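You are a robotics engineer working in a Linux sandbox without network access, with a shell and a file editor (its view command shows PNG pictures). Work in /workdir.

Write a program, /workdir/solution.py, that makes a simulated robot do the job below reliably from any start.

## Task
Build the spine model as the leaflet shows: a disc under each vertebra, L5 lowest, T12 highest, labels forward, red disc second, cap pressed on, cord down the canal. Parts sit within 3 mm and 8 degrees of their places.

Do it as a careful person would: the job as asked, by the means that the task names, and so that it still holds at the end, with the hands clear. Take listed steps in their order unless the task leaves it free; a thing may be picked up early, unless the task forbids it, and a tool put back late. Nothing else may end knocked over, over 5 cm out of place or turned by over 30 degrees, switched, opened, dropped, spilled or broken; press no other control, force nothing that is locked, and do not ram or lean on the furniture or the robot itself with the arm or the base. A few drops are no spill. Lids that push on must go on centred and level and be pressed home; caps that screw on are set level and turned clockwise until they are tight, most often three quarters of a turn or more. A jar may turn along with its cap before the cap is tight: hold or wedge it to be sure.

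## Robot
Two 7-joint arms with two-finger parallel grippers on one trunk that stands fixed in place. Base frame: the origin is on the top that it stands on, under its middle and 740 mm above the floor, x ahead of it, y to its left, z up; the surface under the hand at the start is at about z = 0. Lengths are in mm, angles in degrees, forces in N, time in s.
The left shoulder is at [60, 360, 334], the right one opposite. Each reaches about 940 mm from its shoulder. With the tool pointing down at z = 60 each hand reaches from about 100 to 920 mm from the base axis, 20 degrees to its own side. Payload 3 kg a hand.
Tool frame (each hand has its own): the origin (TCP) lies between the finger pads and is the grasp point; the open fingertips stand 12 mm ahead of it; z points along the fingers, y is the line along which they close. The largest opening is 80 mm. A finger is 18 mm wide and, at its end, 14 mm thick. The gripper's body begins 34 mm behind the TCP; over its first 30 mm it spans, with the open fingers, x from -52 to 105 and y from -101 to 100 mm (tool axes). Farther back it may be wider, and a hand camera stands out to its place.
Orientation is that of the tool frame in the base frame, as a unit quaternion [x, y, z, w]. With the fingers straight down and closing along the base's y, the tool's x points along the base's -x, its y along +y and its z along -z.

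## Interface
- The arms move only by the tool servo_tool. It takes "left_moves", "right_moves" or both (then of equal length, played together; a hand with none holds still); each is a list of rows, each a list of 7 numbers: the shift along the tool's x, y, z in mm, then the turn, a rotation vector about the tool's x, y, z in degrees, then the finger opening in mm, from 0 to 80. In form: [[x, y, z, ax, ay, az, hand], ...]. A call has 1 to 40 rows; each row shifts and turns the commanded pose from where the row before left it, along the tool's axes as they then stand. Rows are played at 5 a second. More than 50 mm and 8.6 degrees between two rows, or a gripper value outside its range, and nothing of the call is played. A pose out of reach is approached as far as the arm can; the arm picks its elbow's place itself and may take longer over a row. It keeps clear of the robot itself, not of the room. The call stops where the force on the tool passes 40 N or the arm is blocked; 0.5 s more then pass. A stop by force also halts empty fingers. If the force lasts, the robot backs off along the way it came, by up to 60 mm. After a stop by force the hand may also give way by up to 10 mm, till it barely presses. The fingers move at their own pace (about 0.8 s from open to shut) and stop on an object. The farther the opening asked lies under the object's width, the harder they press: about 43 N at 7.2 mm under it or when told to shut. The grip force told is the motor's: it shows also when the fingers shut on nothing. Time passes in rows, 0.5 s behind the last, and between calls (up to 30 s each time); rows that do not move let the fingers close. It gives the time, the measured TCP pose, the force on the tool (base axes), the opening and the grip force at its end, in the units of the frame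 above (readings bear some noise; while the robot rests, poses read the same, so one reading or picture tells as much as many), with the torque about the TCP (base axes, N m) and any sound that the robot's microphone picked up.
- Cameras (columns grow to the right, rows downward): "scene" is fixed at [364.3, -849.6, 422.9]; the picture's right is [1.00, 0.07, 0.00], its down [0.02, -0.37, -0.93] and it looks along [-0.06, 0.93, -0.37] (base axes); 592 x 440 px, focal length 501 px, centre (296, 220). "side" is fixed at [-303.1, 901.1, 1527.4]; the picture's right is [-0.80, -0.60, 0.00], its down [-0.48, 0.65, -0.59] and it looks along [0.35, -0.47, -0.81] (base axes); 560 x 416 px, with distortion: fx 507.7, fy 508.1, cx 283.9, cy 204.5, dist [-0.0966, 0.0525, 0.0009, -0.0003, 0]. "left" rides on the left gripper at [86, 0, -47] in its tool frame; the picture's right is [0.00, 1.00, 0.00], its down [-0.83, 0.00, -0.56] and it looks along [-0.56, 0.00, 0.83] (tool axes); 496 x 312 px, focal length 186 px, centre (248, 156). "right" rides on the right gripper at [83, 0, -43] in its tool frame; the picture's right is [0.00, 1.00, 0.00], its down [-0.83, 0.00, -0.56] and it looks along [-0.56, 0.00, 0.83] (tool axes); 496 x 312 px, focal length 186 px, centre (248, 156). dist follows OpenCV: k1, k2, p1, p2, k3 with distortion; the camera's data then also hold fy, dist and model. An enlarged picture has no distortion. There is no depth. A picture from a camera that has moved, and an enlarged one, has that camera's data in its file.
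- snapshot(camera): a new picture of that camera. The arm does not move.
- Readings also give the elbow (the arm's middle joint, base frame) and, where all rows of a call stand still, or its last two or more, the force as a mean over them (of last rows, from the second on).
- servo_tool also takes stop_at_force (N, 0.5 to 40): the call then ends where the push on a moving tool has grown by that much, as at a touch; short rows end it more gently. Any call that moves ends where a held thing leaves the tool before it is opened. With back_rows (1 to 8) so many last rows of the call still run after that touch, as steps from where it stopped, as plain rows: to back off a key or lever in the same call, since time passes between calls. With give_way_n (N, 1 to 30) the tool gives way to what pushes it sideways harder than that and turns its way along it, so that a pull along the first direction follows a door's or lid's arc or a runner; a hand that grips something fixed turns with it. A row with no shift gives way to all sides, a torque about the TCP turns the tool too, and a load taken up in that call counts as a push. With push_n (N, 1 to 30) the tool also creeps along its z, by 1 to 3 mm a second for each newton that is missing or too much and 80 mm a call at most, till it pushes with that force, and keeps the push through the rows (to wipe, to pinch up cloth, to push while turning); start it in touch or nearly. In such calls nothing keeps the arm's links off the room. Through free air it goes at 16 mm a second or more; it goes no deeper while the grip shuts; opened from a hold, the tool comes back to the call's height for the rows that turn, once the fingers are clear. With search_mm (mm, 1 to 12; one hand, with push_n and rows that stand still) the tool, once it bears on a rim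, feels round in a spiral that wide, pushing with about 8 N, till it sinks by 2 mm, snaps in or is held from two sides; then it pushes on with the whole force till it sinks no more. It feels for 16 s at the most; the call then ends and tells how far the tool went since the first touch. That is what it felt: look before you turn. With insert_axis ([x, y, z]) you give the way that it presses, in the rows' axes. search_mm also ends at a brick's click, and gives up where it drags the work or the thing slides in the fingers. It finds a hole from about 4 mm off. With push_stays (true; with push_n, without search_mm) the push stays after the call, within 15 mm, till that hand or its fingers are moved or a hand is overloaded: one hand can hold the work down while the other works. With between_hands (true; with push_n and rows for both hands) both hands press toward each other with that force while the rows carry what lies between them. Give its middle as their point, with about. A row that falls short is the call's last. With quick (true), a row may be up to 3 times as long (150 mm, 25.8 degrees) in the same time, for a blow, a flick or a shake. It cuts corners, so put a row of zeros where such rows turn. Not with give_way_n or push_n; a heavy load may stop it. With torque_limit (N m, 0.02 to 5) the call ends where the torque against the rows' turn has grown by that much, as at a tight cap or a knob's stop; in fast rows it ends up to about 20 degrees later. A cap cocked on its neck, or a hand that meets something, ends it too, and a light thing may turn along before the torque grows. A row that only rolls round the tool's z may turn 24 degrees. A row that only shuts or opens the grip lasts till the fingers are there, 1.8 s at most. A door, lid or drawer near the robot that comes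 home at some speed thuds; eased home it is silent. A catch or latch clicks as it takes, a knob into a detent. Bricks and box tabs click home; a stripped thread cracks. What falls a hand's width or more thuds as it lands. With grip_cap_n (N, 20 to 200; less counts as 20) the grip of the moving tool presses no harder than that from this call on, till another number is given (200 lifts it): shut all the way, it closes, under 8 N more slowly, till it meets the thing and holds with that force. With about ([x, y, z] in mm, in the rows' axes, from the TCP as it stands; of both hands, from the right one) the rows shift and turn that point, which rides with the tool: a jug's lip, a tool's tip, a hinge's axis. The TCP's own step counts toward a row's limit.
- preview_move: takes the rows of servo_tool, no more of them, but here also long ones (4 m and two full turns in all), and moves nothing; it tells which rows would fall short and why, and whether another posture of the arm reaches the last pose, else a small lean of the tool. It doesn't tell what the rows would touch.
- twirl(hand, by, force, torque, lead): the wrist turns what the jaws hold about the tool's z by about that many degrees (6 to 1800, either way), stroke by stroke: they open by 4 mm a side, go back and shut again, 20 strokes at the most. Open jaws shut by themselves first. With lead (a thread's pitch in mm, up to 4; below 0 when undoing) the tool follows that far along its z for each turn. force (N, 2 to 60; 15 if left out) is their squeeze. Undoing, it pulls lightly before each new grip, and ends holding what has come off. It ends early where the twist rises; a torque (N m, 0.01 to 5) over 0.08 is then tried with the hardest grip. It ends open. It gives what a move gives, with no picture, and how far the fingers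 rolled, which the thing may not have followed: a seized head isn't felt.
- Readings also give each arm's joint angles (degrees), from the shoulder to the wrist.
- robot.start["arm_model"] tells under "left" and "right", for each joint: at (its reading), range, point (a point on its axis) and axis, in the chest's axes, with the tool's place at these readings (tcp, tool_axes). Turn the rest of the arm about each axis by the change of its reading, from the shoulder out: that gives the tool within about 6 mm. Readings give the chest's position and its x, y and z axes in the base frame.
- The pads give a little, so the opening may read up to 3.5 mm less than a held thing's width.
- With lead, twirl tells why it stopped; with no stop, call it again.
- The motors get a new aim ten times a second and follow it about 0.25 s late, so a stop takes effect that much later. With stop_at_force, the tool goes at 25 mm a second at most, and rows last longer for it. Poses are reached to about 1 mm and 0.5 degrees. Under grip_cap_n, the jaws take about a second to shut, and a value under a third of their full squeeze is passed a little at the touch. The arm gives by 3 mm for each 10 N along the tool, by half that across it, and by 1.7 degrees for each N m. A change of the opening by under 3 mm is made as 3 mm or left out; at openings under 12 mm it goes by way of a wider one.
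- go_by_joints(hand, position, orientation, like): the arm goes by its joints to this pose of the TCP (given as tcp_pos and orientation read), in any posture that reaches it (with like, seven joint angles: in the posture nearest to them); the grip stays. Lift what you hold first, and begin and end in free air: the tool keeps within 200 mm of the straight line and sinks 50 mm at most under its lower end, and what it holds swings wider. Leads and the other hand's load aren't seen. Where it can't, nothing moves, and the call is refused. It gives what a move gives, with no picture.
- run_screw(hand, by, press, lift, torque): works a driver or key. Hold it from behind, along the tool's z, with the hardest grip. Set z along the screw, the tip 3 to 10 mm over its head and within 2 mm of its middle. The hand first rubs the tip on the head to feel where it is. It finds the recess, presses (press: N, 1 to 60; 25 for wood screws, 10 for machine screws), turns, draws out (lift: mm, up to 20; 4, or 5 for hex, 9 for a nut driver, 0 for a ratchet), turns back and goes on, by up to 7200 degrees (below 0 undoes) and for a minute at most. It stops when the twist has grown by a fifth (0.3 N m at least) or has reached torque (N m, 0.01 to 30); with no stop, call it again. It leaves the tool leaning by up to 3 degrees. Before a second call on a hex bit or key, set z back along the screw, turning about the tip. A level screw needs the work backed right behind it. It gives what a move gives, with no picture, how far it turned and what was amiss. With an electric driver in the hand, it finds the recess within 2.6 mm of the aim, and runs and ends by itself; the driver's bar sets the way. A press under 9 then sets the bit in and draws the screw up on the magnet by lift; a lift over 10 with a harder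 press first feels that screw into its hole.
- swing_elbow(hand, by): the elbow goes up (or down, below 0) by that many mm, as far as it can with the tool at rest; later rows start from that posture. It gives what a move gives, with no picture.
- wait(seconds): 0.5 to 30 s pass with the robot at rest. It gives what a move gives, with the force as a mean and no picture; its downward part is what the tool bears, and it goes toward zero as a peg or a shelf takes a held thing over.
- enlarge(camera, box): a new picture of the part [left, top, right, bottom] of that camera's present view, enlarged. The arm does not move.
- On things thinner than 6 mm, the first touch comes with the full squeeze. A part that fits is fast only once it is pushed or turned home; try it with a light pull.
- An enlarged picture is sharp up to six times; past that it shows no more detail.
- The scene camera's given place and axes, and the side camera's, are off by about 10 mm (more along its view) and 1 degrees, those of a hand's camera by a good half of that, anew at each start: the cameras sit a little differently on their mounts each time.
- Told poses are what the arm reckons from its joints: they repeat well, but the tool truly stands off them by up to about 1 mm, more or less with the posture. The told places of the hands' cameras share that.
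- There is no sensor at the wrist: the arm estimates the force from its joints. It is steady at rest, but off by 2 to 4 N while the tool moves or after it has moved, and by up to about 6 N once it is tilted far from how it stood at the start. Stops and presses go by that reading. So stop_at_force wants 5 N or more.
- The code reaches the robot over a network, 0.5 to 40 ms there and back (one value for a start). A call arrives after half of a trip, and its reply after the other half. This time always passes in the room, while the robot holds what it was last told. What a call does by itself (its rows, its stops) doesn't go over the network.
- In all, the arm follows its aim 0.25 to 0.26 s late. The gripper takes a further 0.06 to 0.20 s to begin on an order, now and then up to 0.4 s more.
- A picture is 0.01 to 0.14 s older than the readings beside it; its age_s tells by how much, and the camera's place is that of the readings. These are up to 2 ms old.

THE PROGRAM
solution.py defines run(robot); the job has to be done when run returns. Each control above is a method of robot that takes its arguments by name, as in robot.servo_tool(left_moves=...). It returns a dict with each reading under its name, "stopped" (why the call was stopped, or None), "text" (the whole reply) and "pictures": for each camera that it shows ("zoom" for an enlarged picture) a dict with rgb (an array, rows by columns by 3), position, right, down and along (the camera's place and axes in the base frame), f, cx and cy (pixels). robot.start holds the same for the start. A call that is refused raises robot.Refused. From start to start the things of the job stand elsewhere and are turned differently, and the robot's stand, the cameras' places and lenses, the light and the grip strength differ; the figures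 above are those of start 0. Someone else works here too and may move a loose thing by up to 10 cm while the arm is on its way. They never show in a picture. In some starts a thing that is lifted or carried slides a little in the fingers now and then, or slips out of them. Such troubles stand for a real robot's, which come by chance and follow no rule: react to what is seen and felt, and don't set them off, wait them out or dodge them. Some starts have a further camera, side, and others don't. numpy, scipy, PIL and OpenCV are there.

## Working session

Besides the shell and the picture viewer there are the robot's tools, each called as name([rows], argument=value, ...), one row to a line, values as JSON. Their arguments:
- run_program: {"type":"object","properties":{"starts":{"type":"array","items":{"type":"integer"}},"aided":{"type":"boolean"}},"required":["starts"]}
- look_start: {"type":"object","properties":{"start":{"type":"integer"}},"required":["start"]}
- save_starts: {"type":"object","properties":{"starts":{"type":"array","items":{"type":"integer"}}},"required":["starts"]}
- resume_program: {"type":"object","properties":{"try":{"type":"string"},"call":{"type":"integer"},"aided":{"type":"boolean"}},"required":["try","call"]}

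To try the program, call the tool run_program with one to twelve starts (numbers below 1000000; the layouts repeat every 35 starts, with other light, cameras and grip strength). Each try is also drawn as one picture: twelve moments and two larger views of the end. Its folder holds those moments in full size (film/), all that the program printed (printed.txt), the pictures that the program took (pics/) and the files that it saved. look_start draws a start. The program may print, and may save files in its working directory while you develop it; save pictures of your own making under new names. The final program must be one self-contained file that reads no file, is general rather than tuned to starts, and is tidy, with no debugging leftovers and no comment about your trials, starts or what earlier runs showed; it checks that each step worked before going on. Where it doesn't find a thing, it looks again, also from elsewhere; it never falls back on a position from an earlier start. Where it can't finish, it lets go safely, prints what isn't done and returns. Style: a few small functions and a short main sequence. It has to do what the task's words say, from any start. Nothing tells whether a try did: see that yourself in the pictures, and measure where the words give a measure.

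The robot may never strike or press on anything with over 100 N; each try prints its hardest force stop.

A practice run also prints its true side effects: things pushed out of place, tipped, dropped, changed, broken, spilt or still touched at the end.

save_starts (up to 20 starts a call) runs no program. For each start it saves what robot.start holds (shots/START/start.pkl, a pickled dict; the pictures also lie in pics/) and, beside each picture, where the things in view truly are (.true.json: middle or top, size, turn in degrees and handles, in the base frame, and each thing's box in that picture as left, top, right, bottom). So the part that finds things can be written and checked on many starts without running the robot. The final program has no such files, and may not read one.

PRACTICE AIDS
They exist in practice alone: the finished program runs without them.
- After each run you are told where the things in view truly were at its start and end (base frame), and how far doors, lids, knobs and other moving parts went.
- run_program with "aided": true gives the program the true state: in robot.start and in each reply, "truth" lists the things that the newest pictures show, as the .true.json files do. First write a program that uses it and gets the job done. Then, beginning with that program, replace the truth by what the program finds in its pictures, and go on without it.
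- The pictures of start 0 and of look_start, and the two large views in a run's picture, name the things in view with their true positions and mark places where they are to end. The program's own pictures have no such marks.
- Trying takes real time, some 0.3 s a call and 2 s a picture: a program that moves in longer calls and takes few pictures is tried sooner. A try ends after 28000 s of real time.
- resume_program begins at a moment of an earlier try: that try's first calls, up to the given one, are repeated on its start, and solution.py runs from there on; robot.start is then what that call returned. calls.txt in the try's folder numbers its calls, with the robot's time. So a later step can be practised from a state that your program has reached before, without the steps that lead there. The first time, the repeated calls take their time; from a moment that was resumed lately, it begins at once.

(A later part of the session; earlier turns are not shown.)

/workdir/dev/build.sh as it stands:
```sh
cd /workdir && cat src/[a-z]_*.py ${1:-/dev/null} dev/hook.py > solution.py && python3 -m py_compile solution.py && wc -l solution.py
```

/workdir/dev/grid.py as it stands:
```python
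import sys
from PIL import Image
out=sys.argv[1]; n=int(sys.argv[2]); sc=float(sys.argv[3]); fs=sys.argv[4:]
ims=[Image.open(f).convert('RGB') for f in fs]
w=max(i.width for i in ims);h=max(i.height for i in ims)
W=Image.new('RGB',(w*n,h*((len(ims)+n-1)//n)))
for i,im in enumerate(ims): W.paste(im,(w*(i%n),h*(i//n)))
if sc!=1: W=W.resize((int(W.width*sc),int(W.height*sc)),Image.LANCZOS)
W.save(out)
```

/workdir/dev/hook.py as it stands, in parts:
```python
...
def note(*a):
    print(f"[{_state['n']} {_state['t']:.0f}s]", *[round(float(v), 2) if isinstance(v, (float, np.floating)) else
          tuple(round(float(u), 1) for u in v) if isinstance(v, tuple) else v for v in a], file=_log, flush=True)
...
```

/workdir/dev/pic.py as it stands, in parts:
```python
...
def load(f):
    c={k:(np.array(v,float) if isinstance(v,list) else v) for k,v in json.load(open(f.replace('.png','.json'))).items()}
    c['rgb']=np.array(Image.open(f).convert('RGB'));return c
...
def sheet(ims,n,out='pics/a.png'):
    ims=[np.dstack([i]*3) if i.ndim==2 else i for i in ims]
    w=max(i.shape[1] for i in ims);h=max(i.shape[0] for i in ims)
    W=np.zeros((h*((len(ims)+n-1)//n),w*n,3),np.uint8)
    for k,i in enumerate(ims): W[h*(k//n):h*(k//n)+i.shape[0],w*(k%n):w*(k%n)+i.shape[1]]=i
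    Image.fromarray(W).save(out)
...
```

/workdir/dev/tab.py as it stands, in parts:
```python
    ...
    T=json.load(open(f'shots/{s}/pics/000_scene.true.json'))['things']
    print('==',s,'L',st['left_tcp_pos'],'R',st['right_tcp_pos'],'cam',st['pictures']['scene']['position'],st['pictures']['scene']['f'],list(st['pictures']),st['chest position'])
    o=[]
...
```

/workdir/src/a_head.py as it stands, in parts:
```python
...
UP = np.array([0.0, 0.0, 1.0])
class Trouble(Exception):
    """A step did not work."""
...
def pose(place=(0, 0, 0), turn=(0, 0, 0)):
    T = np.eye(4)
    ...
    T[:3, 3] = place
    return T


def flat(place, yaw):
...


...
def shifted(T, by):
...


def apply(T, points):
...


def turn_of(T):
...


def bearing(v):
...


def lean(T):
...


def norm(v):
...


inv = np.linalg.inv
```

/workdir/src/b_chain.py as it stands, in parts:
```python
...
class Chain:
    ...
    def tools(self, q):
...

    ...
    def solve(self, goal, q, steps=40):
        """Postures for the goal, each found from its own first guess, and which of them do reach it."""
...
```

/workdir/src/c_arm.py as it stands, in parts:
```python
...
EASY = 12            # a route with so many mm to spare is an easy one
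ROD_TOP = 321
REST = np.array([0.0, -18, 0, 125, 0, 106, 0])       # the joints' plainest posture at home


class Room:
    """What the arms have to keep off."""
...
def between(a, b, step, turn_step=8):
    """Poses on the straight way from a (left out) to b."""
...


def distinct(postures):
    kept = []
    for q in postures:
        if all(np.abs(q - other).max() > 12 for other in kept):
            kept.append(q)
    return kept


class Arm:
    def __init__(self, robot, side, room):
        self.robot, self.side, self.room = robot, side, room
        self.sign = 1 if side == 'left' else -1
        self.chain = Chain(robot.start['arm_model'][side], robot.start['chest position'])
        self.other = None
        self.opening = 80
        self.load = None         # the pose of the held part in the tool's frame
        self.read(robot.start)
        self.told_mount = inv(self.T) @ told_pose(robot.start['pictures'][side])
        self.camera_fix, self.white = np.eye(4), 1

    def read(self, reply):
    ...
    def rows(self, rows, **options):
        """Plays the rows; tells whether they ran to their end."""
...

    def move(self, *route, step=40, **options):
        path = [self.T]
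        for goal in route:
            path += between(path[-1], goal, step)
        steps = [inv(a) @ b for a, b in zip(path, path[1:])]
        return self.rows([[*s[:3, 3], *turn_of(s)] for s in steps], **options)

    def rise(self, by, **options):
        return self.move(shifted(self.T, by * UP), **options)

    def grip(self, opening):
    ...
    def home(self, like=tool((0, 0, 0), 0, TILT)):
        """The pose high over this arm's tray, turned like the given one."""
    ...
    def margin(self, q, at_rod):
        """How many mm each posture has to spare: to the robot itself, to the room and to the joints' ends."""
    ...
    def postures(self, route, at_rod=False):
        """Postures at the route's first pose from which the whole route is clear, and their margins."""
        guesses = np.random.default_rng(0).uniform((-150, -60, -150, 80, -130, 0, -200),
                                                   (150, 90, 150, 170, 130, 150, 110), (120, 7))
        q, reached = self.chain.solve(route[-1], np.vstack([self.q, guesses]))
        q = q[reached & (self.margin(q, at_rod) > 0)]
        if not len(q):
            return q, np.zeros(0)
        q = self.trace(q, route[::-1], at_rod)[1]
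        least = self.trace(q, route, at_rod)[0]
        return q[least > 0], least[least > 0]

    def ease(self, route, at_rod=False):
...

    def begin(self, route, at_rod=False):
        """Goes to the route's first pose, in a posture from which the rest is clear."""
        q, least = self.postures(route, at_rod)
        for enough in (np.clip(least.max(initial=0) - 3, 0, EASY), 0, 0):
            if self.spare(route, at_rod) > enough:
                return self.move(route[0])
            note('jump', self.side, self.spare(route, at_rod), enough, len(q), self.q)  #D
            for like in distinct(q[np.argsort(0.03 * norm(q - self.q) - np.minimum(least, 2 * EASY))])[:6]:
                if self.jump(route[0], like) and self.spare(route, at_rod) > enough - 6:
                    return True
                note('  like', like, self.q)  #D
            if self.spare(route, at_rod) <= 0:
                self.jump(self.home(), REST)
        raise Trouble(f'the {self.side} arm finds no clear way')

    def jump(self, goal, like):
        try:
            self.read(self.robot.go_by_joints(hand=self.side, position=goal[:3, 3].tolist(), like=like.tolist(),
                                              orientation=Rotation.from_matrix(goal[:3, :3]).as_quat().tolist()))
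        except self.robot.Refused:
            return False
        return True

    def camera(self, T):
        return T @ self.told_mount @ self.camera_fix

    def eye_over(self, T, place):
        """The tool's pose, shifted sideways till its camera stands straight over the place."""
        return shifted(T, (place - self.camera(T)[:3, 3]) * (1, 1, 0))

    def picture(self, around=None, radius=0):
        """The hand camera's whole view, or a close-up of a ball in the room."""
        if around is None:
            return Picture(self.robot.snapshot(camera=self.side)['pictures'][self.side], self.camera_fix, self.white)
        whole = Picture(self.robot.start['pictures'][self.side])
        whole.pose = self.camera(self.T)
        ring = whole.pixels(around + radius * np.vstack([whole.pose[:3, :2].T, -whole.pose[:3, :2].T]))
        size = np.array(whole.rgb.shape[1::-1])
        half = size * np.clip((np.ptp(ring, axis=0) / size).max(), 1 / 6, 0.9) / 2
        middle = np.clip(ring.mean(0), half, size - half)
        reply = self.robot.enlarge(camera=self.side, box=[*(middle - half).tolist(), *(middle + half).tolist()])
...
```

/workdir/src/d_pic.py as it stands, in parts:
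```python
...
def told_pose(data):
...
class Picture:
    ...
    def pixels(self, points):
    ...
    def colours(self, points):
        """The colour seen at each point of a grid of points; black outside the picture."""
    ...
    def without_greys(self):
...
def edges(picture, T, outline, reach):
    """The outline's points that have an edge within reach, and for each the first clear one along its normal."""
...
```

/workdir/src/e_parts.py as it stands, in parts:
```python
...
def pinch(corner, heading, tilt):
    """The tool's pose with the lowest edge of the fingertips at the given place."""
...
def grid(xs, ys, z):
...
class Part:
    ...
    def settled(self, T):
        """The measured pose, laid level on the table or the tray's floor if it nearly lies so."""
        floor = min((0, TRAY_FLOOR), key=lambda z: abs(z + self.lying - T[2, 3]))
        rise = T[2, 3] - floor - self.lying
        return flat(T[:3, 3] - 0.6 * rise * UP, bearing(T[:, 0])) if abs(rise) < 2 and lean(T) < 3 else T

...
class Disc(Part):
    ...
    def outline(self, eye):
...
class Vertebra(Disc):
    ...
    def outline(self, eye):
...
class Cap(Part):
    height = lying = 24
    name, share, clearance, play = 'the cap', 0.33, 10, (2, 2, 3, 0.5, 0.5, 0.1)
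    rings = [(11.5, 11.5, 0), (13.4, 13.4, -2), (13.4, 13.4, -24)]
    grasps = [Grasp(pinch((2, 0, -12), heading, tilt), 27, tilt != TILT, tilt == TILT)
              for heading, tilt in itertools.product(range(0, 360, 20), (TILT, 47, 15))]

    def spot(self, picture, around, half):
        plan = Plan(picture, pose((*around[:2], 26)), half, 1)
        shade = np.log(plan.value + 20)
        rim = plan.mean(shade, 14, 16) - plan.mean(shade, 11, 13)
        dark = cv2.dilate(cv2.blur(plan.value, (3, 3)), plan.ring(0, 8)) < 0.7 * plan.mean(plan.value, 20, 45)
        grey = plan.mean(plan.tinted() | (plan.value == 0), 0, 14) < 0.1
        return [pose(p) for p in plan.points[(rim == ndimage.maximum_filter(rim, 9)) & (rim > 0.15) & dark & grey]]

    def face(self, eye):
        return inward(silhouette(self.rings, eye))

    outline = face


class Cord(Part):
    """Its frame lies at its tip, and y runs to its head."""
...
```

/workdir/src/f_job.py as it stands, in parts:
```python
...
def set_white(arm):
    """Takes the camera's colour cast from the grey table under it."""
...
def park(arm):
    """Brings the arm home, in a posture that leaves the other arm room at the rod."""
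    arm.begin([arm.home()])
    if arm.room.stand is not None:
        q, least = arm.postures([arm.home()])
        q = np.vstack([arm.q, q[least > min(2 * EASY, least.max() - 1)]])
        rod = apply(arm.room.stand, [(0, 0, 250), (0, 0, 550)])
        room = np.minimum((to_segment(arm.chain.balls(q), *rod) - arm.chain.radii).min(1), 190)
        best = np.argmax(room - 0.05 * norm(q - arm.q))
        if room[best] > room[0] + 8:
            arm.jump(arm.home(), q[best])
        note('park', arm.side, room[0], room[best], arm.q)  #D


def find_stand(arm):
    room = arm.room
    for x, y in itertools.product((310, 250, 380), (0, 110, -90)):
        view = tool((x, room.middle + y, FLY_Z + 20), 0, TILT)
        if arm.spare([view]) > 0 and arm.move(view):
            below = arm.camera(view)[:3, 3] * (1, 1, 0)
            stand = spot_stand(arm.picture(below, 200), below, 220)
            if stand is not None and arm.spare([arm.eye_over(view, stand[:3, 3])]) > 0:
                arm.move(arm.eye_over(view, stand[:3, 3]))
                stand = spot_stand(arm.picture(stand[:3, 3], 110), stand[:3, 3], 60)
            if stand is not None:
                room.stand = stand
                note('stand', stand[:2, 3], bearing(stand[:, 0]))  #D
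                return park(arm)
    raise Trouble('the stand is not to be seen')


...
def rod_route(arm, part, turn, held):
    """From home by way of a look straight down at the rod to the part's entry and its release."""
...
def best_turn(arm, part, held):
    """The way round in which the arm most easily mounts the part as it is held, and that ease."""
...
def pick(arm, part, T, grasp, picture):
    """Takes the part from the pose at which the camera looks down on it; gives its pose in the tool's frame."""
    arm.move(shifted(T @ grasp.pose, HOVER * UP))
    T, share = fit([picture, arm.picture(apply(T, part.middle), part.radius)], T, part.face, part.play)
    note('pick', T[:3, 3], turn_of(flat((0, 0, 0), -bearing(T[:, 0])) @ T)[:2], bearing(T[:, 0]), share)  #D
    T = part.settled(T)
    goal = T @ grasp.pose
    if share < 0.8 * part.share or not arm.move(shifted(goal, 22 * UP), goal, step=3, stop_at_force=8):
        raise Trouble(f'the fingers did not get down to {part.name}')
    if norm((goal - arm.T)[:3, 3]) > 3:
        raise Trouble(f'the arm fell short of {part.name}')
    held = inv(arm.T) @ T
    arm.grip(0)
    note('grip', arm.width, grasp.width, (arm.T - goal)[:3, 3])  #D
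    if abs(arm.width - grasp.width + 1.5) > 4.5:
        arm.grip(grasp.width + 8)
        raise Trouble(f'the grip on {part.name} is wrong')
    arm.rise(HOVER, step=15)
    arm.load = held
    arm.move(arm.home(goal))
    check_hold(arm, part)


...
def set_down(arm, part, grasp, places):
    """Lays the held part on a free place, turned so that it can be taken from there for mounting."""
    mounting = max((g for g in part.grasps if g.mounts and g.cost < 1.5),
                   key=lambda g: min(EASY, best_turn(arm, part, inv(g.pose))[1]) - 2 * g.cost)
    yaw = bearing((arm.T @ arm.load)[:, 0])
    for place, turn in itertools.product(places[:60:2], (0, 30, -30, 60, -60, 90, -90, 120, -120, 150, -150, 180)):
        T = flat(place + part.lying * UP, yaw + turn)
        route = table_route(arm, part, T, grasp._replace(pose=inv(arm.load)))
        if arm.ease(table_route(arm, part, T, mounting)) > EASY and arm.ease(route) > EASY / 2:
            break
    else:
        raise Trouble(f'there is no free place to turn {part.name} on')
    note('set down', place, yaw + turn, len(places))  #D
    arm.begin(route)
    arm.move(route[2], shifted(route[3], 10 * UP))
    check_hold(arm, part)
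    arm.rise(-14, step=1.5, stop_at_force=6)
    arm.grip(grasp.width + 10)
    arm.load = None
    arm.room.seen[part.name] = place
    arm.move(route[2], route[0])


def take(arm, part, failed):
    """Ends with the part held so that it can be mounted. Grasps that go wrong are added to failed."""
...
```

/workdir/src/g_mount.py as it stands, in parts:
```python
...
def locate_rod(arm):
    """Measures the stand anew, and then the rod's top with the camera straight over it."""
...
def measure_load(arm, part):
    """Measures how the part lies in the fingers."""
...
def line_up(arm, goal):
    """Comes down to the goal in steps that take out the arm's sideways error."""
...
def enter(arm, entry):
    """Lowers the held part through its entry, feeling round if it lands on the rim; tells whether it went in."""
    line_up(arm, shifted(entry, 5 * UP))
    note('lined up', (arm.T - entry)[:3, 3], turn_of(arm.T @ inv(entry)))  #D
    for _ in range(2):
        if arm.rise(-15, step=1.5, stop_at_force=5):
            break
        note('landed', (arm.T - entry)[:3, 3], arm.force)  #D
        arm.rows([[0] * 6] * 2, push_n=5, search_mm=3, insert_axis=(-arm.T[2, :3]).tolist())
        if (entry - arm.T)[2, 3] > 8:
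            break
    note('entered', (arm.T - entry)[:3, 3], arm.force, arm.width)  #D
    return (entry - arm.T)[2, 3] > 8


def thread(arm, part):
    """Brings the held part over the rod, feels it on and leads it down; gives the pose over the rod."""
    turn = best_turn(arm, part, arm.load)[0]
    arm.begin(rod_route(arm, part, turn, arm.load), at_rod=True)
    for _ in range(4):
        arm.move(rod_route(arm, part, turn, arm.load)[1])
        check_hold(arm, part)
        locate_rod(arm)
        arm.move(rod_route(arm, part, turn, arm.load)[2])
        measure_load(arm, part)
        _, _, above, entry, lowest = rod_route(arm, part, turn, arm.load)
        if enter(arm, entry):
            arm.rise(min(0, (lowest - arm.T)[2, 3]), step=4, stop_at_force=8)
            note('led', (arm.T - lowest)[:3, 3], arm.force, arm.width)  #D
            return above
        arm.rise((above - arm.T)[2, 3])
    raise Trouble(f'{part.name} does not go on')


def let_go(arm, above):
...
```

```bash
cd /workdir && cut -c1-150 runs/015_start0/log.txt
```

```text
[4 7s] l 15 [ -1 -40   5 123  13 112 -21] miss [ 1  0 -1  0  0  0  0] 1.0 149
[5 9s] l 30 [ 13 -48 -26 101  42 126 -25] miss [-1  0  0  0  0  0  0] 1.7 150
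[6 10s] l 49 [ 63 -51 -47  91  69 136 -72] miss [-12  10  -3  -1  10  11  -4] 1.8 127
[7 12s] l 15 [ 58 -40 -50  89  94 151 -87] miss [ 1 -1  0  0 -2 -1  0] 1.1 81
[8 13s] l 30 [ 64 -34 -46  89 123 156 -77] miss [ 1 -1  0  0 -1 -1 -1] 1.3 66
[9 15s] l 49 [ 68 -32 -33  94 158 153 -28] miss [ 1  0 -1  0 -2  0 -1] 1.9 15
[12 24s] r 14 [ 14 -48  -8 136   5 103 -15] miss [0 0 0 0 0 0 0] 1.1 112
[13 25s] r 30 [ 13 -51 -16 140  24  87 -46] miss [0 0 0 0 0 0 0] 1.4 98
[14 28s] r 50 [-18 -67 -17 139  46  85 -96] miss [-29   7   9  -3  14  19 -12] 2.4 92
[15 29s] r 15 [ -58  -63    6  143   62  103 -121] miss [ 5  0 -2  0 -2 -4  2] 1.1 28
[16 30s] r 30 [ -82  -59   -1  145   62   99 -126] miss [-1  0  0  0  1  1  0] 1.6 48
[17 33s] r 50 [ -34  -60   -5  141   59  120 -120] miss [ 4  0 -2  0 -1 -3  1] 2.3 74
[18 34s] r 15 [ -14  -53  -20  142   65  127 -128] miss [-1  0  1  0  0  1  0] 1.1 91
[19 35s] r 29 [   3  -47  -32  140   96  140 -148] miss [ 1  0  0  0  0 -1  0] 1.4 100
[20 37s] r 50 [ -26  -30  -12  133  145  164 -179] miss [ 1  0 -1  0 -2  0 -1] 1.8 42
[21 38s] r 15 [ -29  -28   -9  133  158  163 -195] miss [ 1  0 -1  0 -2  0 -1] 1.1 13
[22 41s] r 30 [ -33  -24  -29  135  127  164 -193] miss [ 1  0 -1  0 -1 -1  0] 2.5 41
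[23 43s] r 50 [ -35   -9  -37  135   76  173 -174] miss [0 0 0 0 0 0 0] 1.9 15
[24 50s] cpu 6.09
```

```bash
cd /workdir && cat > dev/ed.py <<'EOF'
def sub(f,a,b):
    f=f if '/' in f else __import__('glob').glob(f'src/{f}_*.py')[0]
    s=open(f).read();assert s.count(a)==1,(f,a,s.count(a));open(f,'w').write(s.replace(a,b))
def span(f,a,b,new):
    f=f if '/' in f else __import__('glob').glob(f'src/{f}_*.py')[0]
    s=open(f).read();assert s.count(a)==1,(f,a,s.count(a));i=s.index(a);j=s.index(b,i) if b else len(s);open(f,'w').write(s[:i]+new+s[j:])
EOF
python3 - <<'EOF'
exec(open('dev/ed.py').read())
span('c','    def begin(','    def camera(','''    def begin(self, route, at_rod=False):
        """Goes to the route's first pose, in a posture from which the rest is clear."""
        spare = self.spare(route, at_rod)
        if spare < EASY:
            q, least = self.postures(route, at_rod)
            better = least > max(0, spare + 3)
            self.swing(q[better][np.argsort((0.03 * norm(q - self.q) - np.minimum(least, 2 * EASY))[better])])
            note('swung', self.side, spare, self.spare(route, at_rod), least.max(initial=-1), len(q), self.q.round())  #D
            if self.spare(route, at_rod) < -3:
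                raise Trouble(f'the {self.side} arm finds no clear way')
        self.move(route[0])

    def swing(self, goals):
        """Goes by the joints, high over its own side of the table, to the first of the postures that has a clear way."""
        detours = np.random.default_rng(0).normal(size=(100, 7)) * np.linspace(0, 45, 100)[:, None]
        for goal in goals[:30:3]:
            bends = (self.q + goal) / 2 + detours
            ways = np.concatenate([np.linspace(self.q, bends, 9)[1:], np.linspace(bends, goal, 9)[1:]])
            x, y, z = self.chain.tools(ways.reshape(-1, 7))[:, :3, 3].T
            inside = np.min([z - 300, 160 - np.abs(x - 340), 200 - np.abs((y - self.room.middle) * self.sign - 360)], 0)
            least = np.minimum(inside, self.margin(ways.reshape(-1, 7), False)).reshape(len(ways), -1).min(0)
            best = np.argmax(np.minimum(least, 2 * EASY) - 0.05 * norm(detours))
            if least[best] > 0 and self.by_joints(bends[best]) and self.by_joints(goal):
                return

    def by_joints(self, goal):
        """Goes straight to the posture; in short steps, since the robot picks its own way for a long one."""
        for q in np.linspace(self.q, goal, int(np.abs(goal - self.q).max() / 25) + 2)[1:]:
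            T = self.chain.tools(q)[0]
            try:
                reply = self.robot.go_by_joints(hand=self.side, position=T[:3, 3].tolist(), like=q.tolist(),
                                                orientation=Rotation.from_matrix(T[:3, :3]).as_quat().tolist())
            except self.robot.Refused:
                return False
            if self.read(reply)['stopped'] or np.abs(self.q - q).max() > 20:
                note('joints off', q.round(), self.q.round())  #D
                return False
        return True

''')
span('c','def distinct(','class Arm:','')
sub('c',"REST = np.array([0.0, -18, 0, 125, 0, 106, 0])       # the joints' plainest posture at home\n","")
span('c','    def move(','    def rise(','''    def move(self, *route, step=40, touch=None):
        """Goes straight from pose to pose. With touch it stops at that force, and tells whether it got through."""
        path = [self.T]
        for goal in route:
            path += between(path[-1], goal, step)
        steps = [inv(a) @ b for a, b in zip(path, path[1:])]
        through = self.rows([[*s[:3, 3], *turn_of(s)] for s in steps], **({'stop_at_force': touch} if touch else {}))
        miss = inv(self.T) @ path[-1]
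        if not touch and (norm(miss[:3, 3]) > 12 or norm(turn_of(miss)) > 5):
            note('short', miss[:3, 3], turn_of(miss), self.q.round(), self.T[:3, 3])  #D
            raise Trouble(f'the {self.side} arm did not get where it was sent')
        return through

''')
span('c',"        guesses = np.random","        if not len(q):",'''        random = np.random.default_rng(0)
        guesses = random.uniform((-150, -60, -150, 80, -130, 0, -200), (150, 90, 150, 170, 130, 150, 110), (100, 7))
        q, reached = self.chain.solve(route[-1], np.vstack([self.q, guesses]))
        best = q[np.argsort(np.where(reached, -self.margin(q, at_rod), np.inf))[:16]]
        q, reached = self.chain.solve(route[-1], np.vstack([q[reached], *random.normal(best, 12, (4, 16, 7))]), 8)
        q = q[reached & (self.margin(q, at_rod) > 0)]
''')
sub('f',"arm.jump(arm.home(), q[best])","arm.swing(q[[best]])")
sub('f',"step=3, stop_at_force=8","step=3, touch=9")
sub('f',"step=1.5, stop_at_force=6","step=1.5, touch=7")
span('g','    for _ in range(2):\n        if arm.rise','def thread(','''    arm.rise(-15, step=1.5, touch=7)
    if (entry - arm.T)[2, 3] < 6:
        note('landed', (arm.T - entry)[:3, 3], arm.force)  #D
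        arm.rows([[0] * 6] * 2, push_n=5, search_mm=3, insert_axis=(-arm.T[2, :3]).tolist())
    note('entered', (arm.T - entry)[:3, 3], arm.force, arm.width)  #D
    return (entry - arm.T)[2, 3] > 6


''')
sub('g',"step=4, stop_at_force=8","step=4, touch=9")
sub('f','''            arm.move(view):''','') if 0 else None
EOF
grep -n "arm.move(view)" src/*.py
cat > dev/exp2.py <<'EOF'
def setup(robot):
    room=Room();L,R=Arm(robot,'left',room),Arm(robot,'right',room);L.other=R;R.other=L
    room.stand=flat((300,59,0),26.6);room.middle=59;room.leaflet=flat((461,358,0),6)
    R.camera_fix=pose((4.31,3.46,-18.91),(0.72,-0.1,-0.21));L.camera_fix=pose((1.51,0.39,-1.38),(-0.44,-0.07,-0.2))
    for A in (R,L): set_white(A)
    return room,L,R
def run(robot):
    r=robot.wait(seconds=0.5);robot.start=dict(robot.start,**{k:v for k,v in r.items() if k!='pictures'})
    robot.start['pictures']={s:robot.snapshot(camera=s)['pictures'][s] for s in ('left','right')}
    robot.start.setdefault('arm_model',ARM_MODEL)
    room,L,R=setup(robot);A=R
    scene=Picture(robot.snapshot(camera='scene')['pictures']['scene'])
    def shot(z=320):
        u,v=scene.pixels(apply(room.stand,(0,0,z)));robot.enlarge(camera='scene',box=[u-50,v-37,u+50,v+37])
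    part=Cap();part.top=328
    take(A,part,[])
    turn=best_turn(A,part,A.load)[0]
    A.begin(rod_route(A,part,turn,A.load),at_rod=True)
    A.move(rod_route(A,part,turn,A.load)[1]);locate_rod(A)
    A.move(rod_route(A,part,turn,A.load)[2]);measure_load(A,part)
    _,_,above,entry,lowest=rod_route(A,part,turn,A.load)
    line_up(A,shifted(entry,5*UP));shot();f0=A.force
    for k in range(20):
        A.rise(-1.5,step=1.5,touch=30);note('cap',(A.T-entry)[:3,3],A.force-f0,A.width)
        if A.force[2]-f0[2]>28: break
    shot();A.picture(apply(A.T@A.load,(0,0,0)),31)
    A.rise(4);let_go(A,above);shot();A.picture(apply(room.stand,(0,0,328)),31)
    A.move(A.home(A.T));park(A)
EOF
python3 - <<'EOF'
import pickle
m=pickle.load(open('shots/0/start.pkl','rb'))['arm_model']
open('dev/exp2.py','a').write('ARM_MODEL='+repr(m)+'\n')
EOF
sh dev/build.sh dev/exp2.py
```

```text
src/f_job.py:31:        if arm.spare([view]) > 0 and arm.move(view):
src/f_job.py:79:        if arm.spare([view, arm.home()]) > 5 and arm.move(view):
1093 solution.py
```

resume_program(try="014_start0", call=473)

```text
start 0: the program ran to its end; ended at 677 s after 68 calls; force stops 0; side effects: none; picture: runs/016_start0/film.png
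truly, at the start (base frame, mm): sacrum stand middle [296.0, 68.0, 161.0], turned 27.0 degrees; spinal disc middle [233.0, -272.0, 9.0], turned -81.0 degrees; purple-tipped vertebra middle [357.0, 361.0, 20.0], turned -85.0 degrees; bulging disc middle [301.0, -206.0, 9.0], turned -96.0 degrees; blue-tipped vertebra middle [251.0, 458.0, 20.0], turned -94.0 degrees; spinal disc middle [233.0, -140.0, 9.0], turned -86.0 degrees; green-tipped vertebra middle [357.0, 259.0, 20.0], turned -90.0 degrees; spinal disc middle [301.0, -272.0, 9.0], turned -81.0 degrees; yellow-tipped vertebra middle [250.0, 362.0, 20.0], turned -85.0 degrees; spinal disc middle [233.0, -206.0, 9.0], turned -96.0 degrees; orange-tipped vertebra middle [359.0, 457.0, 20.0], turned -94.0 degrees; spinal disc middle [301.0, -140.0, 9.0], turned -86.0 degrees; red-tipped vertebra middle [250.0, 260.0, 20.0], turned -90.0 degrees; spinal cord rod middle [381.0, -228.0, 18.0], turned 180.0 degrees; end cap middle [231.0, -391.0, 12.0], turned -87.0 degrees; health booklet middle [684.0, 274.0, 388.0], turned -90.0 degrees
truly, at the end (base frame, mm): sacrum stand middle [296.0, 67.0, 161.0], turned 27.0 degrees; spinal disc middle [300.0, 58.0, 173.0], turned -154.0 degrees; purple-tipped vertebra middle [289.0, 81.0, 125.0], turned 27.0 degrees; bulging disc middle [301.0, 58.0, 139.0], turned -153.0 degrees; blue-tipped vertebra middle [289.0, 81.0, 159.0], turned 27.0 degrees; spinal disc middle [300.0, 59.0, 240.0], turned -154.0 degrees; green-tipped vertebra middle [289.0, 81.0, 193.0], turned 27.0 degrees; spinal disc middle [301.0, 58.0, 105.0], turned -152.0 degrees; yellow-tipped vertebra middle [287.0, 81.0, 227.0], turned 30.0 degrees; spinal disc middle [300.0, 58.0, 207.0], turned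 -151.0 degrees; orange-tipped vertebra middle [289.0, 82.0, 261.0], turned 26.0 degrees; spinal disc middle [301.0, 58.0, 274.0], turned -153.0 degrees; red-tipped vertebra middle [289.0, 82.0, 295.0], turned 27.0 degrees; spinal cord rod middle [379.0, -231.0, 18.0], turned -179.0 degrees; end cap middle [301.0, 58.0, 317.0], turned -105.0 degrees; health booklet middle [685.0, 273.0, 388.0], turned -90.0 degrees
```

```bash
cd /workdir && ls -d runs/016*; cut -c1-170 runs/016*/log.txt
```

```text
runs/016_start0
[10 621s] grasp the cap [ 232.55 -389.89   25.93] 0.0 (12.0, 0.0, 1.0) 0.0 y0 h-0 t34
[15 630s] swung right 1.64 16.0 19.29 61 [-83. -52.  61. 124.  23. 116. -40.]
[18 632s] grasp the cap [ 230.99 -390.34   25.26] 0.11 (13.5, 0.0, 1.0) -1.5 y0 h-0 t34
[20 634s] pick [ 230.72 -390.06   22.11] [-0.06 -0.42] 0.11 0.63
[22 639s] grip 25.9 27 [-0.36  0.86  1.68]
[26 647s] swung right -53.86 84.17 85.28 108 [-41. -22.  31. 126.  14. 107.   3.]
[31 650s] rod [300.23  58.83] 26.68 [ -0.75   0.48 321.65] 0.0 0.75
[33 652s] load [-0.75  0.92 -0.83] [-1.   -1.82 -0.16] 0.71 25.9
[40 656s] cap [-0.16  0.53  3.16] [-0.6 -0.3 -1. ] 25.9
[41 657s] cap [-0.16  0.63  1.46] [-0.9  0.3 -1.7] 25.9
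[42 657s] cap [0.24 0.53 0.56] [-1.   0.5 -2.1] 25.9
[43 658s] cap [-0.06  0.43 -1.34] [-1.   0.9 -2.5] 25.9
[44 659s] cap [ 0.14  0.73 -2.84] [-0.6  0.3 -2.2] 25.9
[45 659s] cap [ 0.04  0.43 -4.04] [-0.6  0.2 -1.9] 25.9
[46 660s] cap [ 0.34  0.23 -5.84] [-0.8 -1.  -2.3] 25.9
[47 661s] cap [ 0.24  0.33 -7.44] [-0.3 -0.3 -2.1] 25.9
[48 662s] cap [ 0.24  0.23 -8.94] [ 0.  -0.1 -2.1] 25.9
[49 662s] cap [  0.04   0.33 -10.34] [ 0.2  0.1 -2.4] 25.9
[50 663s] cap [  0.14   0.53 -11.94] [ 0.4 -0.1 -3.7] 25.9
[51 664s] cap [  0.14   0.43 -13.54] [-0.5 -0.5 -2.7] 25.9
[52 664s] cap [  0.34   0.43 -14.64] [-0.6 -1.1 -3.5] 25.9
[53 665s] cap [  0.44   0.33 -15.94] [-4.  -1.4  0.1] 25.9
[54 666s] cap [  0.34   0.33 -16.14] [-3.  -1.8  2.9] 25.9
[55 667s] cap [  0.74   0.53 -16.24] [-5.9 -2.   6.8] 25.9
[56 667s] cap [  0.54   0.43 -16.44] [-6.  -3.3  9.4] 25.9
[57 668s]   ! servo_tool None heard: snap
[57 668s] cap [  1.14   0.63 -16.94] [-7.2 -2.7 14. ] 25.9
[58 669s] cap [  1.24   0.63 -16.94] [-7.9 -4.2 20.5] 25.9
[59 669s] cap [  1.44   0.73 -16.94] [-8.3 -4.7 24. ] 25.9
[68 677s] park right 190.0 190.0 [-33.2 -20.6  29.2 125.4   4.9 106.7  -8.6]
[68 677s] cpu 4.39
```

```bash
cd /workdir && rm -f pics/a.png; python3 dev/grid.py pics/a.png 3 0.7 $(ls runs/016_start0/pics/*zoom.png | tail -11 | sed -n '1,2p;5,11p')
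```

```text
(no output)
```

View /workdir/pics/a.png

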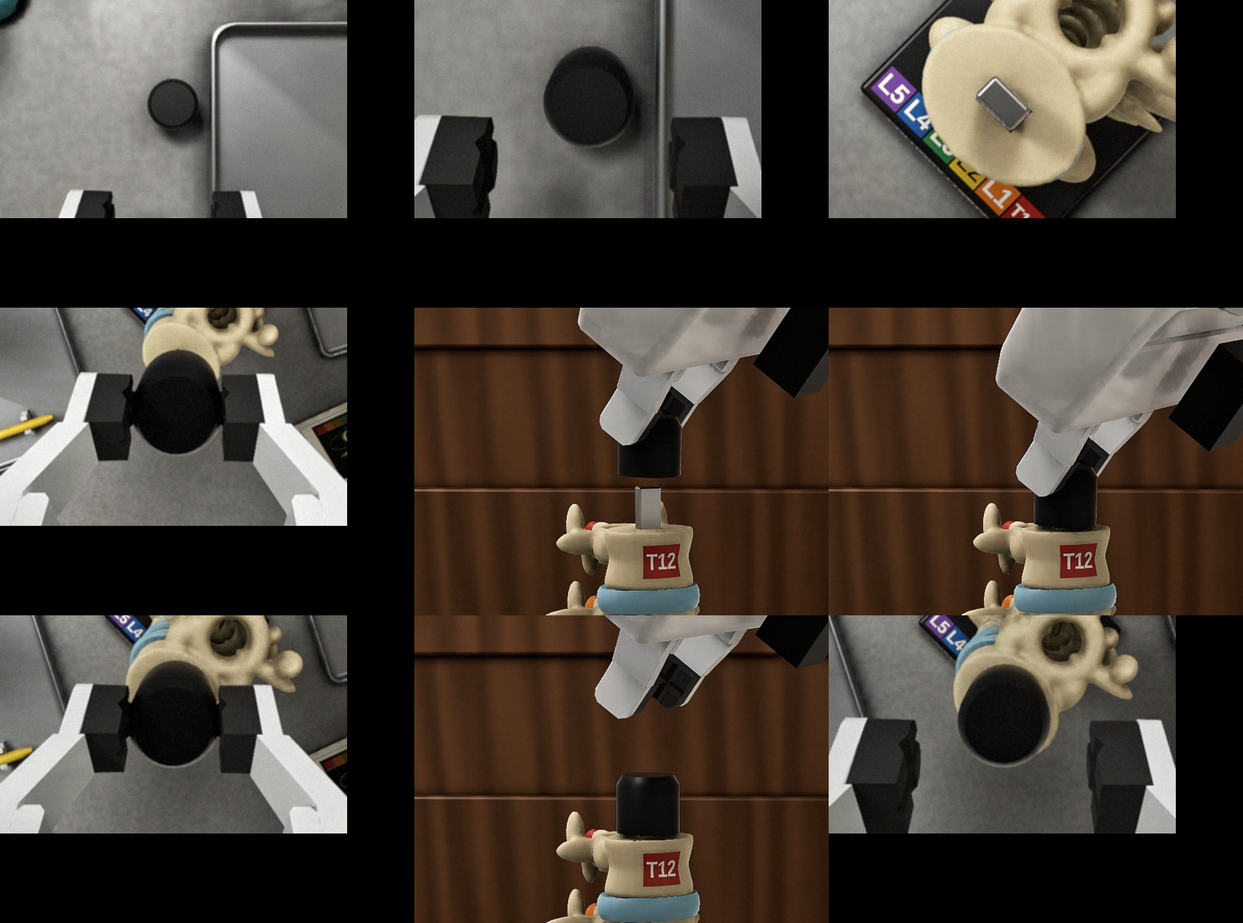

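```bash
cd /workdir && python3 - <<'EOF'
exec(open('dev/ed.py').read())
s=open('dev/exp2.py').read()
a=s.index("    part=Cap()");b=s.index("ARM_MODEL=")
open('dev/exp3.py','w').write(s[:a]+'''    part=Cord();part.top=300;part.travel=lambda:63
    take(A,part,[]);measure_load(A,part)
    for t in part.turns: note(t,A.ease(rod_route(A,part,t,A.load),True))
    turn=best_turn(A,part,A.load)[0]
    A.begin(rod_route(A,part,turn,A.load),at_rod=True)
    A.move(rod_route(A,part,turn,A.load)[2]);measure_load(A,part);A.picture()
    _,_,above,entry,lowest=rod_route(A,part,turn,A.load)
    line_up(A,shifted(entry,15*UP));shot();f0=A.force;A.picture()
    for k in range(8):
        ok=A.rise(-10,step=2,touch=7);note('cord',(A.T-entry)[:3,3],A.force-f0,A.width)
        if not ok: break
    shot();A.picture();robot.snapshot(camera='scene')
    A.grip(40);shot();A.picture();A.rise(60);shot(130)
    A.move(A.home(A.T));park(A)
    A.move(A.eye_over(A.T,apply(room.stand,(0,27.5,0))));A.picture(apply(room.stand,(0,27.5,320)),50)
    A.move(A.eye_over(A.T,apply(room.stand,(55,27.5,0))));A.picture(apply(room.stand,(0,27.5,320)),50)
    park(A)
'''+s[b:])
sub('e',"pinch((2, 0, -12), heading","pinch((2, 0, -10), heading")
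sub('e',"T[:3, 3] - 0.6 * rise * UP, bearing(T[:, 0])) if abs(rise) < 2 and lean(T) < 3 else T","T[:3, 3] - 0.75 * rise * UP, bearing(T[:, 0])) if abs(rise) < 3 and lean(T) < 4 else T")
EOF
sh dev/build.sh dev/exp3.py; tail -2 runs/016_start0/calls.txt
```

```text
1096 solution.py
540 675.7 s servo_tool
541 676.8 s servo_tool
```

resume_program(try="016_start0", call=541)

```text
start 0: the program ran to its end; ended at 751 s after 67 calls; force stops 0; side effects: none; picture: runs/017_start0/film.png
truly, at the start (base frame, mm): sacrum stand middle [296.0, 68.0, 161.0], turned 27.0 degrees; spinal disc middle [233.0, -272.0, 9.0], turned -81.0 degrees; purple-tipped vertebra middle [357.0, 361.0, 20.0], turned -85.0 degrees; bulging disc middle [301.0, -206.0, 9.0], turned -96.0 degrees; blue-tipped vertebra middle [251.0, 458.0, 20.0], turned -94.0 degrees; spinal disc middle [233.0, -140.0, 9.0], turned -86.0 degrees; green-tipped vertebra middle [357.0, 259.0, 20.0], turned -90.0 degrees; spinal disc middle [301.0, -272.0, 9.0], turned -81.0 degrees; yellow-tipped vertebra middle [250.0, 362.0, 20.0], turned -85.0 degrees; spinal disc middle [233.0, -206.0, 9.0], turned -96.0 degrees; orange-tipped vertebra middle [359.0, 457.0, 20.0], turned -94.0 degrees; spinal disc middle [301.0, -140.0, 9.0], turned -86.0 degrees; red-tipped vertebra middle [250.0, 260.0, 20.0], turned -90.0 degrees; spinal cord rod middle [381.0, -228.0, 18.0], turned 180.0 degrees; end cap middle [231.0, -391.0, 12.0], turned -87.0 degrees; health booklet middle [684.0, 274.0, 388.0], turned -90.0 degrees
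truly, at the end (base frame, mm): sacrum stand middle [296.0, 67.0, 161.0], turned 27.0 degrees; spinal disc middle [300.0, 58.0, 173.0], turned -154.0 degrees; purple-tipped vertebra middle [289.0, 81.0, 125.0], turned 27.0 degrees; bulging disc middle [301.0, 58.0, 139.0], turned -153.0 degrees; blue-tipped vertebra middle [289.0, 81.0, 159.0], turned 27.0 degrees; spinal disc middle [301.0, 58.0, 240.0], turned -154.0 degrees; green-tipped vertebra middle [289.0, 81.0, 193.0], turned 27.0 degrees; spinal disc middle [301.0, 58.0, 105.0], turned -152.0 degrees; yellow-tipped vertebra middle [287.0, 81.0, 227.0], turned 30.0 degrees; spinal disc middle [301.0, 58.0, 207.0], turned -151.0 degrees; orange-tipped vertebra middle [289.0, 82.0, 261.0], turned 26.0 degrees; spinal disc middle [301.0, 58.0, 274.0], turned -153.0 degrees; red-tipped vertebra middle [290.0, 83.0, 294.0], turned 24.0 degrees; spinal cord rod middle [289.0, 82.0, 224.0], turned -163.0 degrees; end cap middle [301.0, 58.0, 317.0], turned -105.0 degrees; health booklet middle [685.0, 273.0, 388.0], turned -90.0 degrees
```

```bash
cd /workdir && cut -c1-170 runs/017*/log.txt; rm -f pics/a.png; python3 dev/grid.py pics/a.png 4 0.6 $(ls runs/017_start0/pics/*.png | tail -14)
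```

```text
[10 679s] grasp the cord [ 377.56 -137.52   18.43] -179.12 (10.7, 0.0, 1.0) 1.34 y118 h90 t34
[14 687s] grasp the cord [ 378.69 -138.94   19.17] -178.87 (13.5, 0.0, 1.0) -1.5 y118 h90 t34
[16 690s] pick [ 378.73 -138.9    21.53] [0.84 0.01] -178.87 0.77
[18 694s] grip 8.6 10 [-1.25 -0.69  0.04]
[21 698s] load [ 1.3  -0.06 -0.43] [-2.45  0.12 -0.07] 0.64 8.6
[21 698s] 0 81.91
[21 698s] 45 17.81
[21 698s] 90 29.58
[21 698s] 135 -1.0
[21 698s] 180 -1.0
[21 698s] 225 -1.0
[21 698s] 270 -1.0
[21 698s] 315 30.53
[28 712s] swung right -inf 29.58 29.58 107 [ -64.   75.  109.  110.  -24.  151. -126.]
[31 716s] load [-1.18 -0.21 -0.95] [-4.56  0.29 -0.18] 0.61 8.6
[39 720s] cord [ 0.27 -0.18  4.57] [1.2 0.2 0.9] 8.6
[40 722s] cord [ 0.17 -0.08 -5.13] [0.3 0.2 0. ] 8.6
[41 724s] cord [  0.77  -0.28 -15.33] [-0.6 -1.2  0.3] 8.6
[42 725s] cord [  0.97  -0.28 -25.83] [-0.1  0.8 -1. ] 8.6
[43 727s] cord [ -0.03  -0.08 -35.93] [-0.8 -1.1  0. ] 8.6
[44 728s] cord [  0.97   0.02 -46.13] [ 0.1 -0.6 -0.4] 8.6
[45 730s] cord [  0.67   0.02 -56.23] [-0.1 -1.  -0.4] 8.6
[46 731s] cord [  0.17   0.32 -66.23] [-1.8 -0.6  0.9] 8.6
[61 744s] swung right -inf 77.76 77.82 129 [-68. -36.  56. 125.  15. 110. -26.]
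[62 744s] park right 190.0 190.0 [-68.4 -36.4  55.6 124.8  15.4 110.2 -26. ]
[67 751s] park right 190.0 190.0 [-71.2 -39.   56.8 125.   17.  111.1 -28.7]
[67 751s] cpu 8.83
```

View /workdir/pics/a.png

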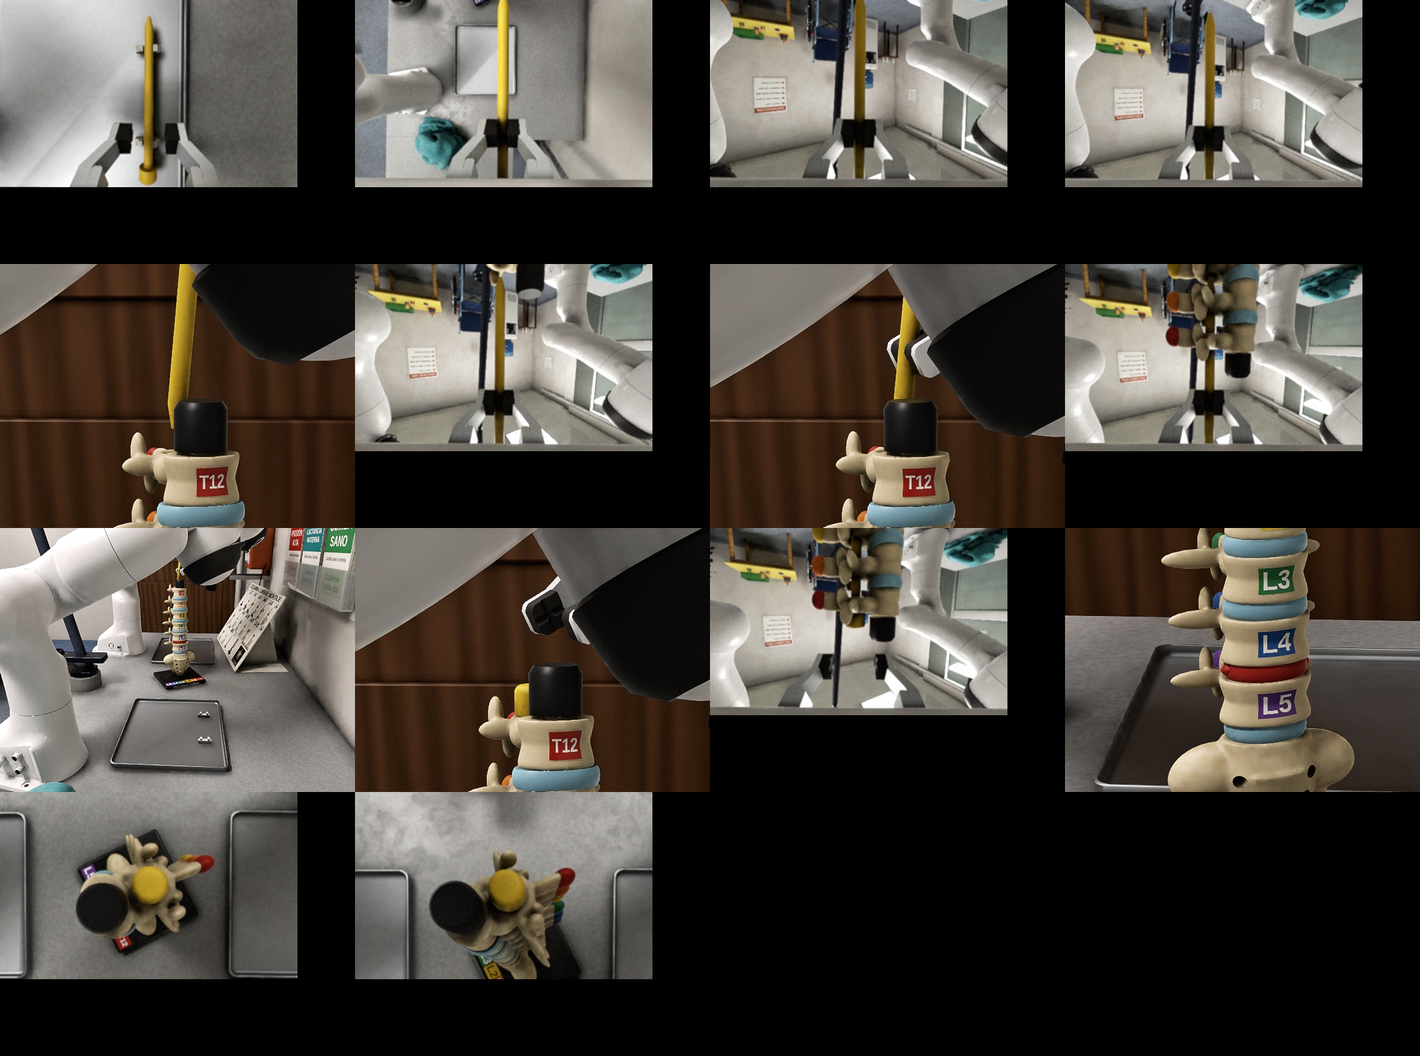

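```bash
cd /workdir && cat > dev/lib.py <<'EOF'
import sys,json,glob,re; sys.path.insert(0,'dev')
from pic import sheet
def note(*a): print(*a)
exec(''.join(open(f).read() for f in sorted(glob.glob('src/[a-z]_*.py'))))
from PIL import Image
np.set_printoptions(precision=2,suppress=True,linewidth=200)
def P(f,fix=np.eye(4),white=1):
    d=json.load(open(f[:-4]+'.json'));d['rgb']=np.array(Image.open(f).convert('RGB'))
    return Picture(d,fix,white)
def u8(a): return np.clip(a,0,255).astype(np.uint8)
def fixes(run):
    out={}
    for l in open(f'runs/{run}/log.txt'):
        m=re.search(r'calibrated (\w+) \d+ \[([^\]]*)\]',l)
        if m: v=np.array(m[2].split(),float);out[m[1]]=pose(v[:3],v[3:])
    return out
EOF
cat > dev/t2.py <<'EOF'
exec(open('dev/lib.py').read())
import pickle
F=fixes('014_start0')['right'];fs=sorted(glob.glob('runs/017_start0/pics/*.png'))[-15:]
st=pickle.load(open('shots/0/start.pkl','rb'))
T0=pose(st['right_tcp_pos']);T0[:3,:3]=Rotation.from_quat(st['right_orientation']).as_matrix()
M=inv(T0)@told_pose(st['pictures']['right'])
part=Cord();ims=[]
for k,f in enumerate(fs[:5]):
    p=P(f,F);T=flat((378.73,-138.9,18),-178.87) if k<2 else p.told@inv(M)@inv(part.grasps[0].pose)
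    im=p.colours(apply(T,grid(np.arange(-16,16,.2),np.arange(-10,195,.2),0)));im[::50,::25]=(255,0,255);ims.append(u8(im))
    q=copy(p);q.rgb=255*(p.rgb+10)/(p.rgb.max(2,keepdims=True)+10)
    ims.append(u8(q.colours(apply(T,grid(np.arange(-16,16,.2),np.arange(-10,195,.2),0)))))
    for name,pp in (('raw',p),('nogrey',p.without_greys()),('norm',q)):
        o,s=edges(pp,T,part.outline(None),2)
        w=[np.median(s[(o[:,0,0]>0)&(abs(o[:,0,1]-y)<10),0])-np.median(s[(o[:,0,0]<0)&(abs(o[:,0,1]-y)<10),0]) for y in (28,48,68,88)]
        print(f[-12:],name,np.array(w),round(p.f))
sheet(ims,10)
EOF
rm -f pics/a.png; python3 dev/t2.py
```

```text
607_zoom.png raw [ 9.69 10.13 10.13  9.99] 207
607_zoom.png nogrey [10.21 10.86 10.72 11.01] 207
607_zoom.png norm [ 8.96 11.01 11.01 11.23] 207
609_zoom.png raw [ 9.19  9.85  9.85 10.18] 223
609_zoom.png nogrey [ 9.98 10.38 10.78 11.05] 223
609_zoom.png norm [ 8.79 10.52 10.78 11.45] 223
614_zoom.png raw [8.51 8.9  8.79 8.18] 207
614_zoom.png nogrey [9.88 9.55 9.55 9.55] 207
614_zoom.png norm [9.01 8.57 8.57 8.79] 207
625_zoom.png raw [8.35 8.57 8.24 8.46] 207
625_zoom.png nogrey [9.77 9.55 9.22 8.84] 207
625_zoom.png norm [8.29 8.13 7.8  7.8 ] 207
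26_right.png raw [8.16 8.41 8.29 8.29] 186
26_right.png nogrey [9.93 9.75 9.14 8.9 ] 186
26_right.png norm [8.1  7.92 7.92 7.55] 186
```

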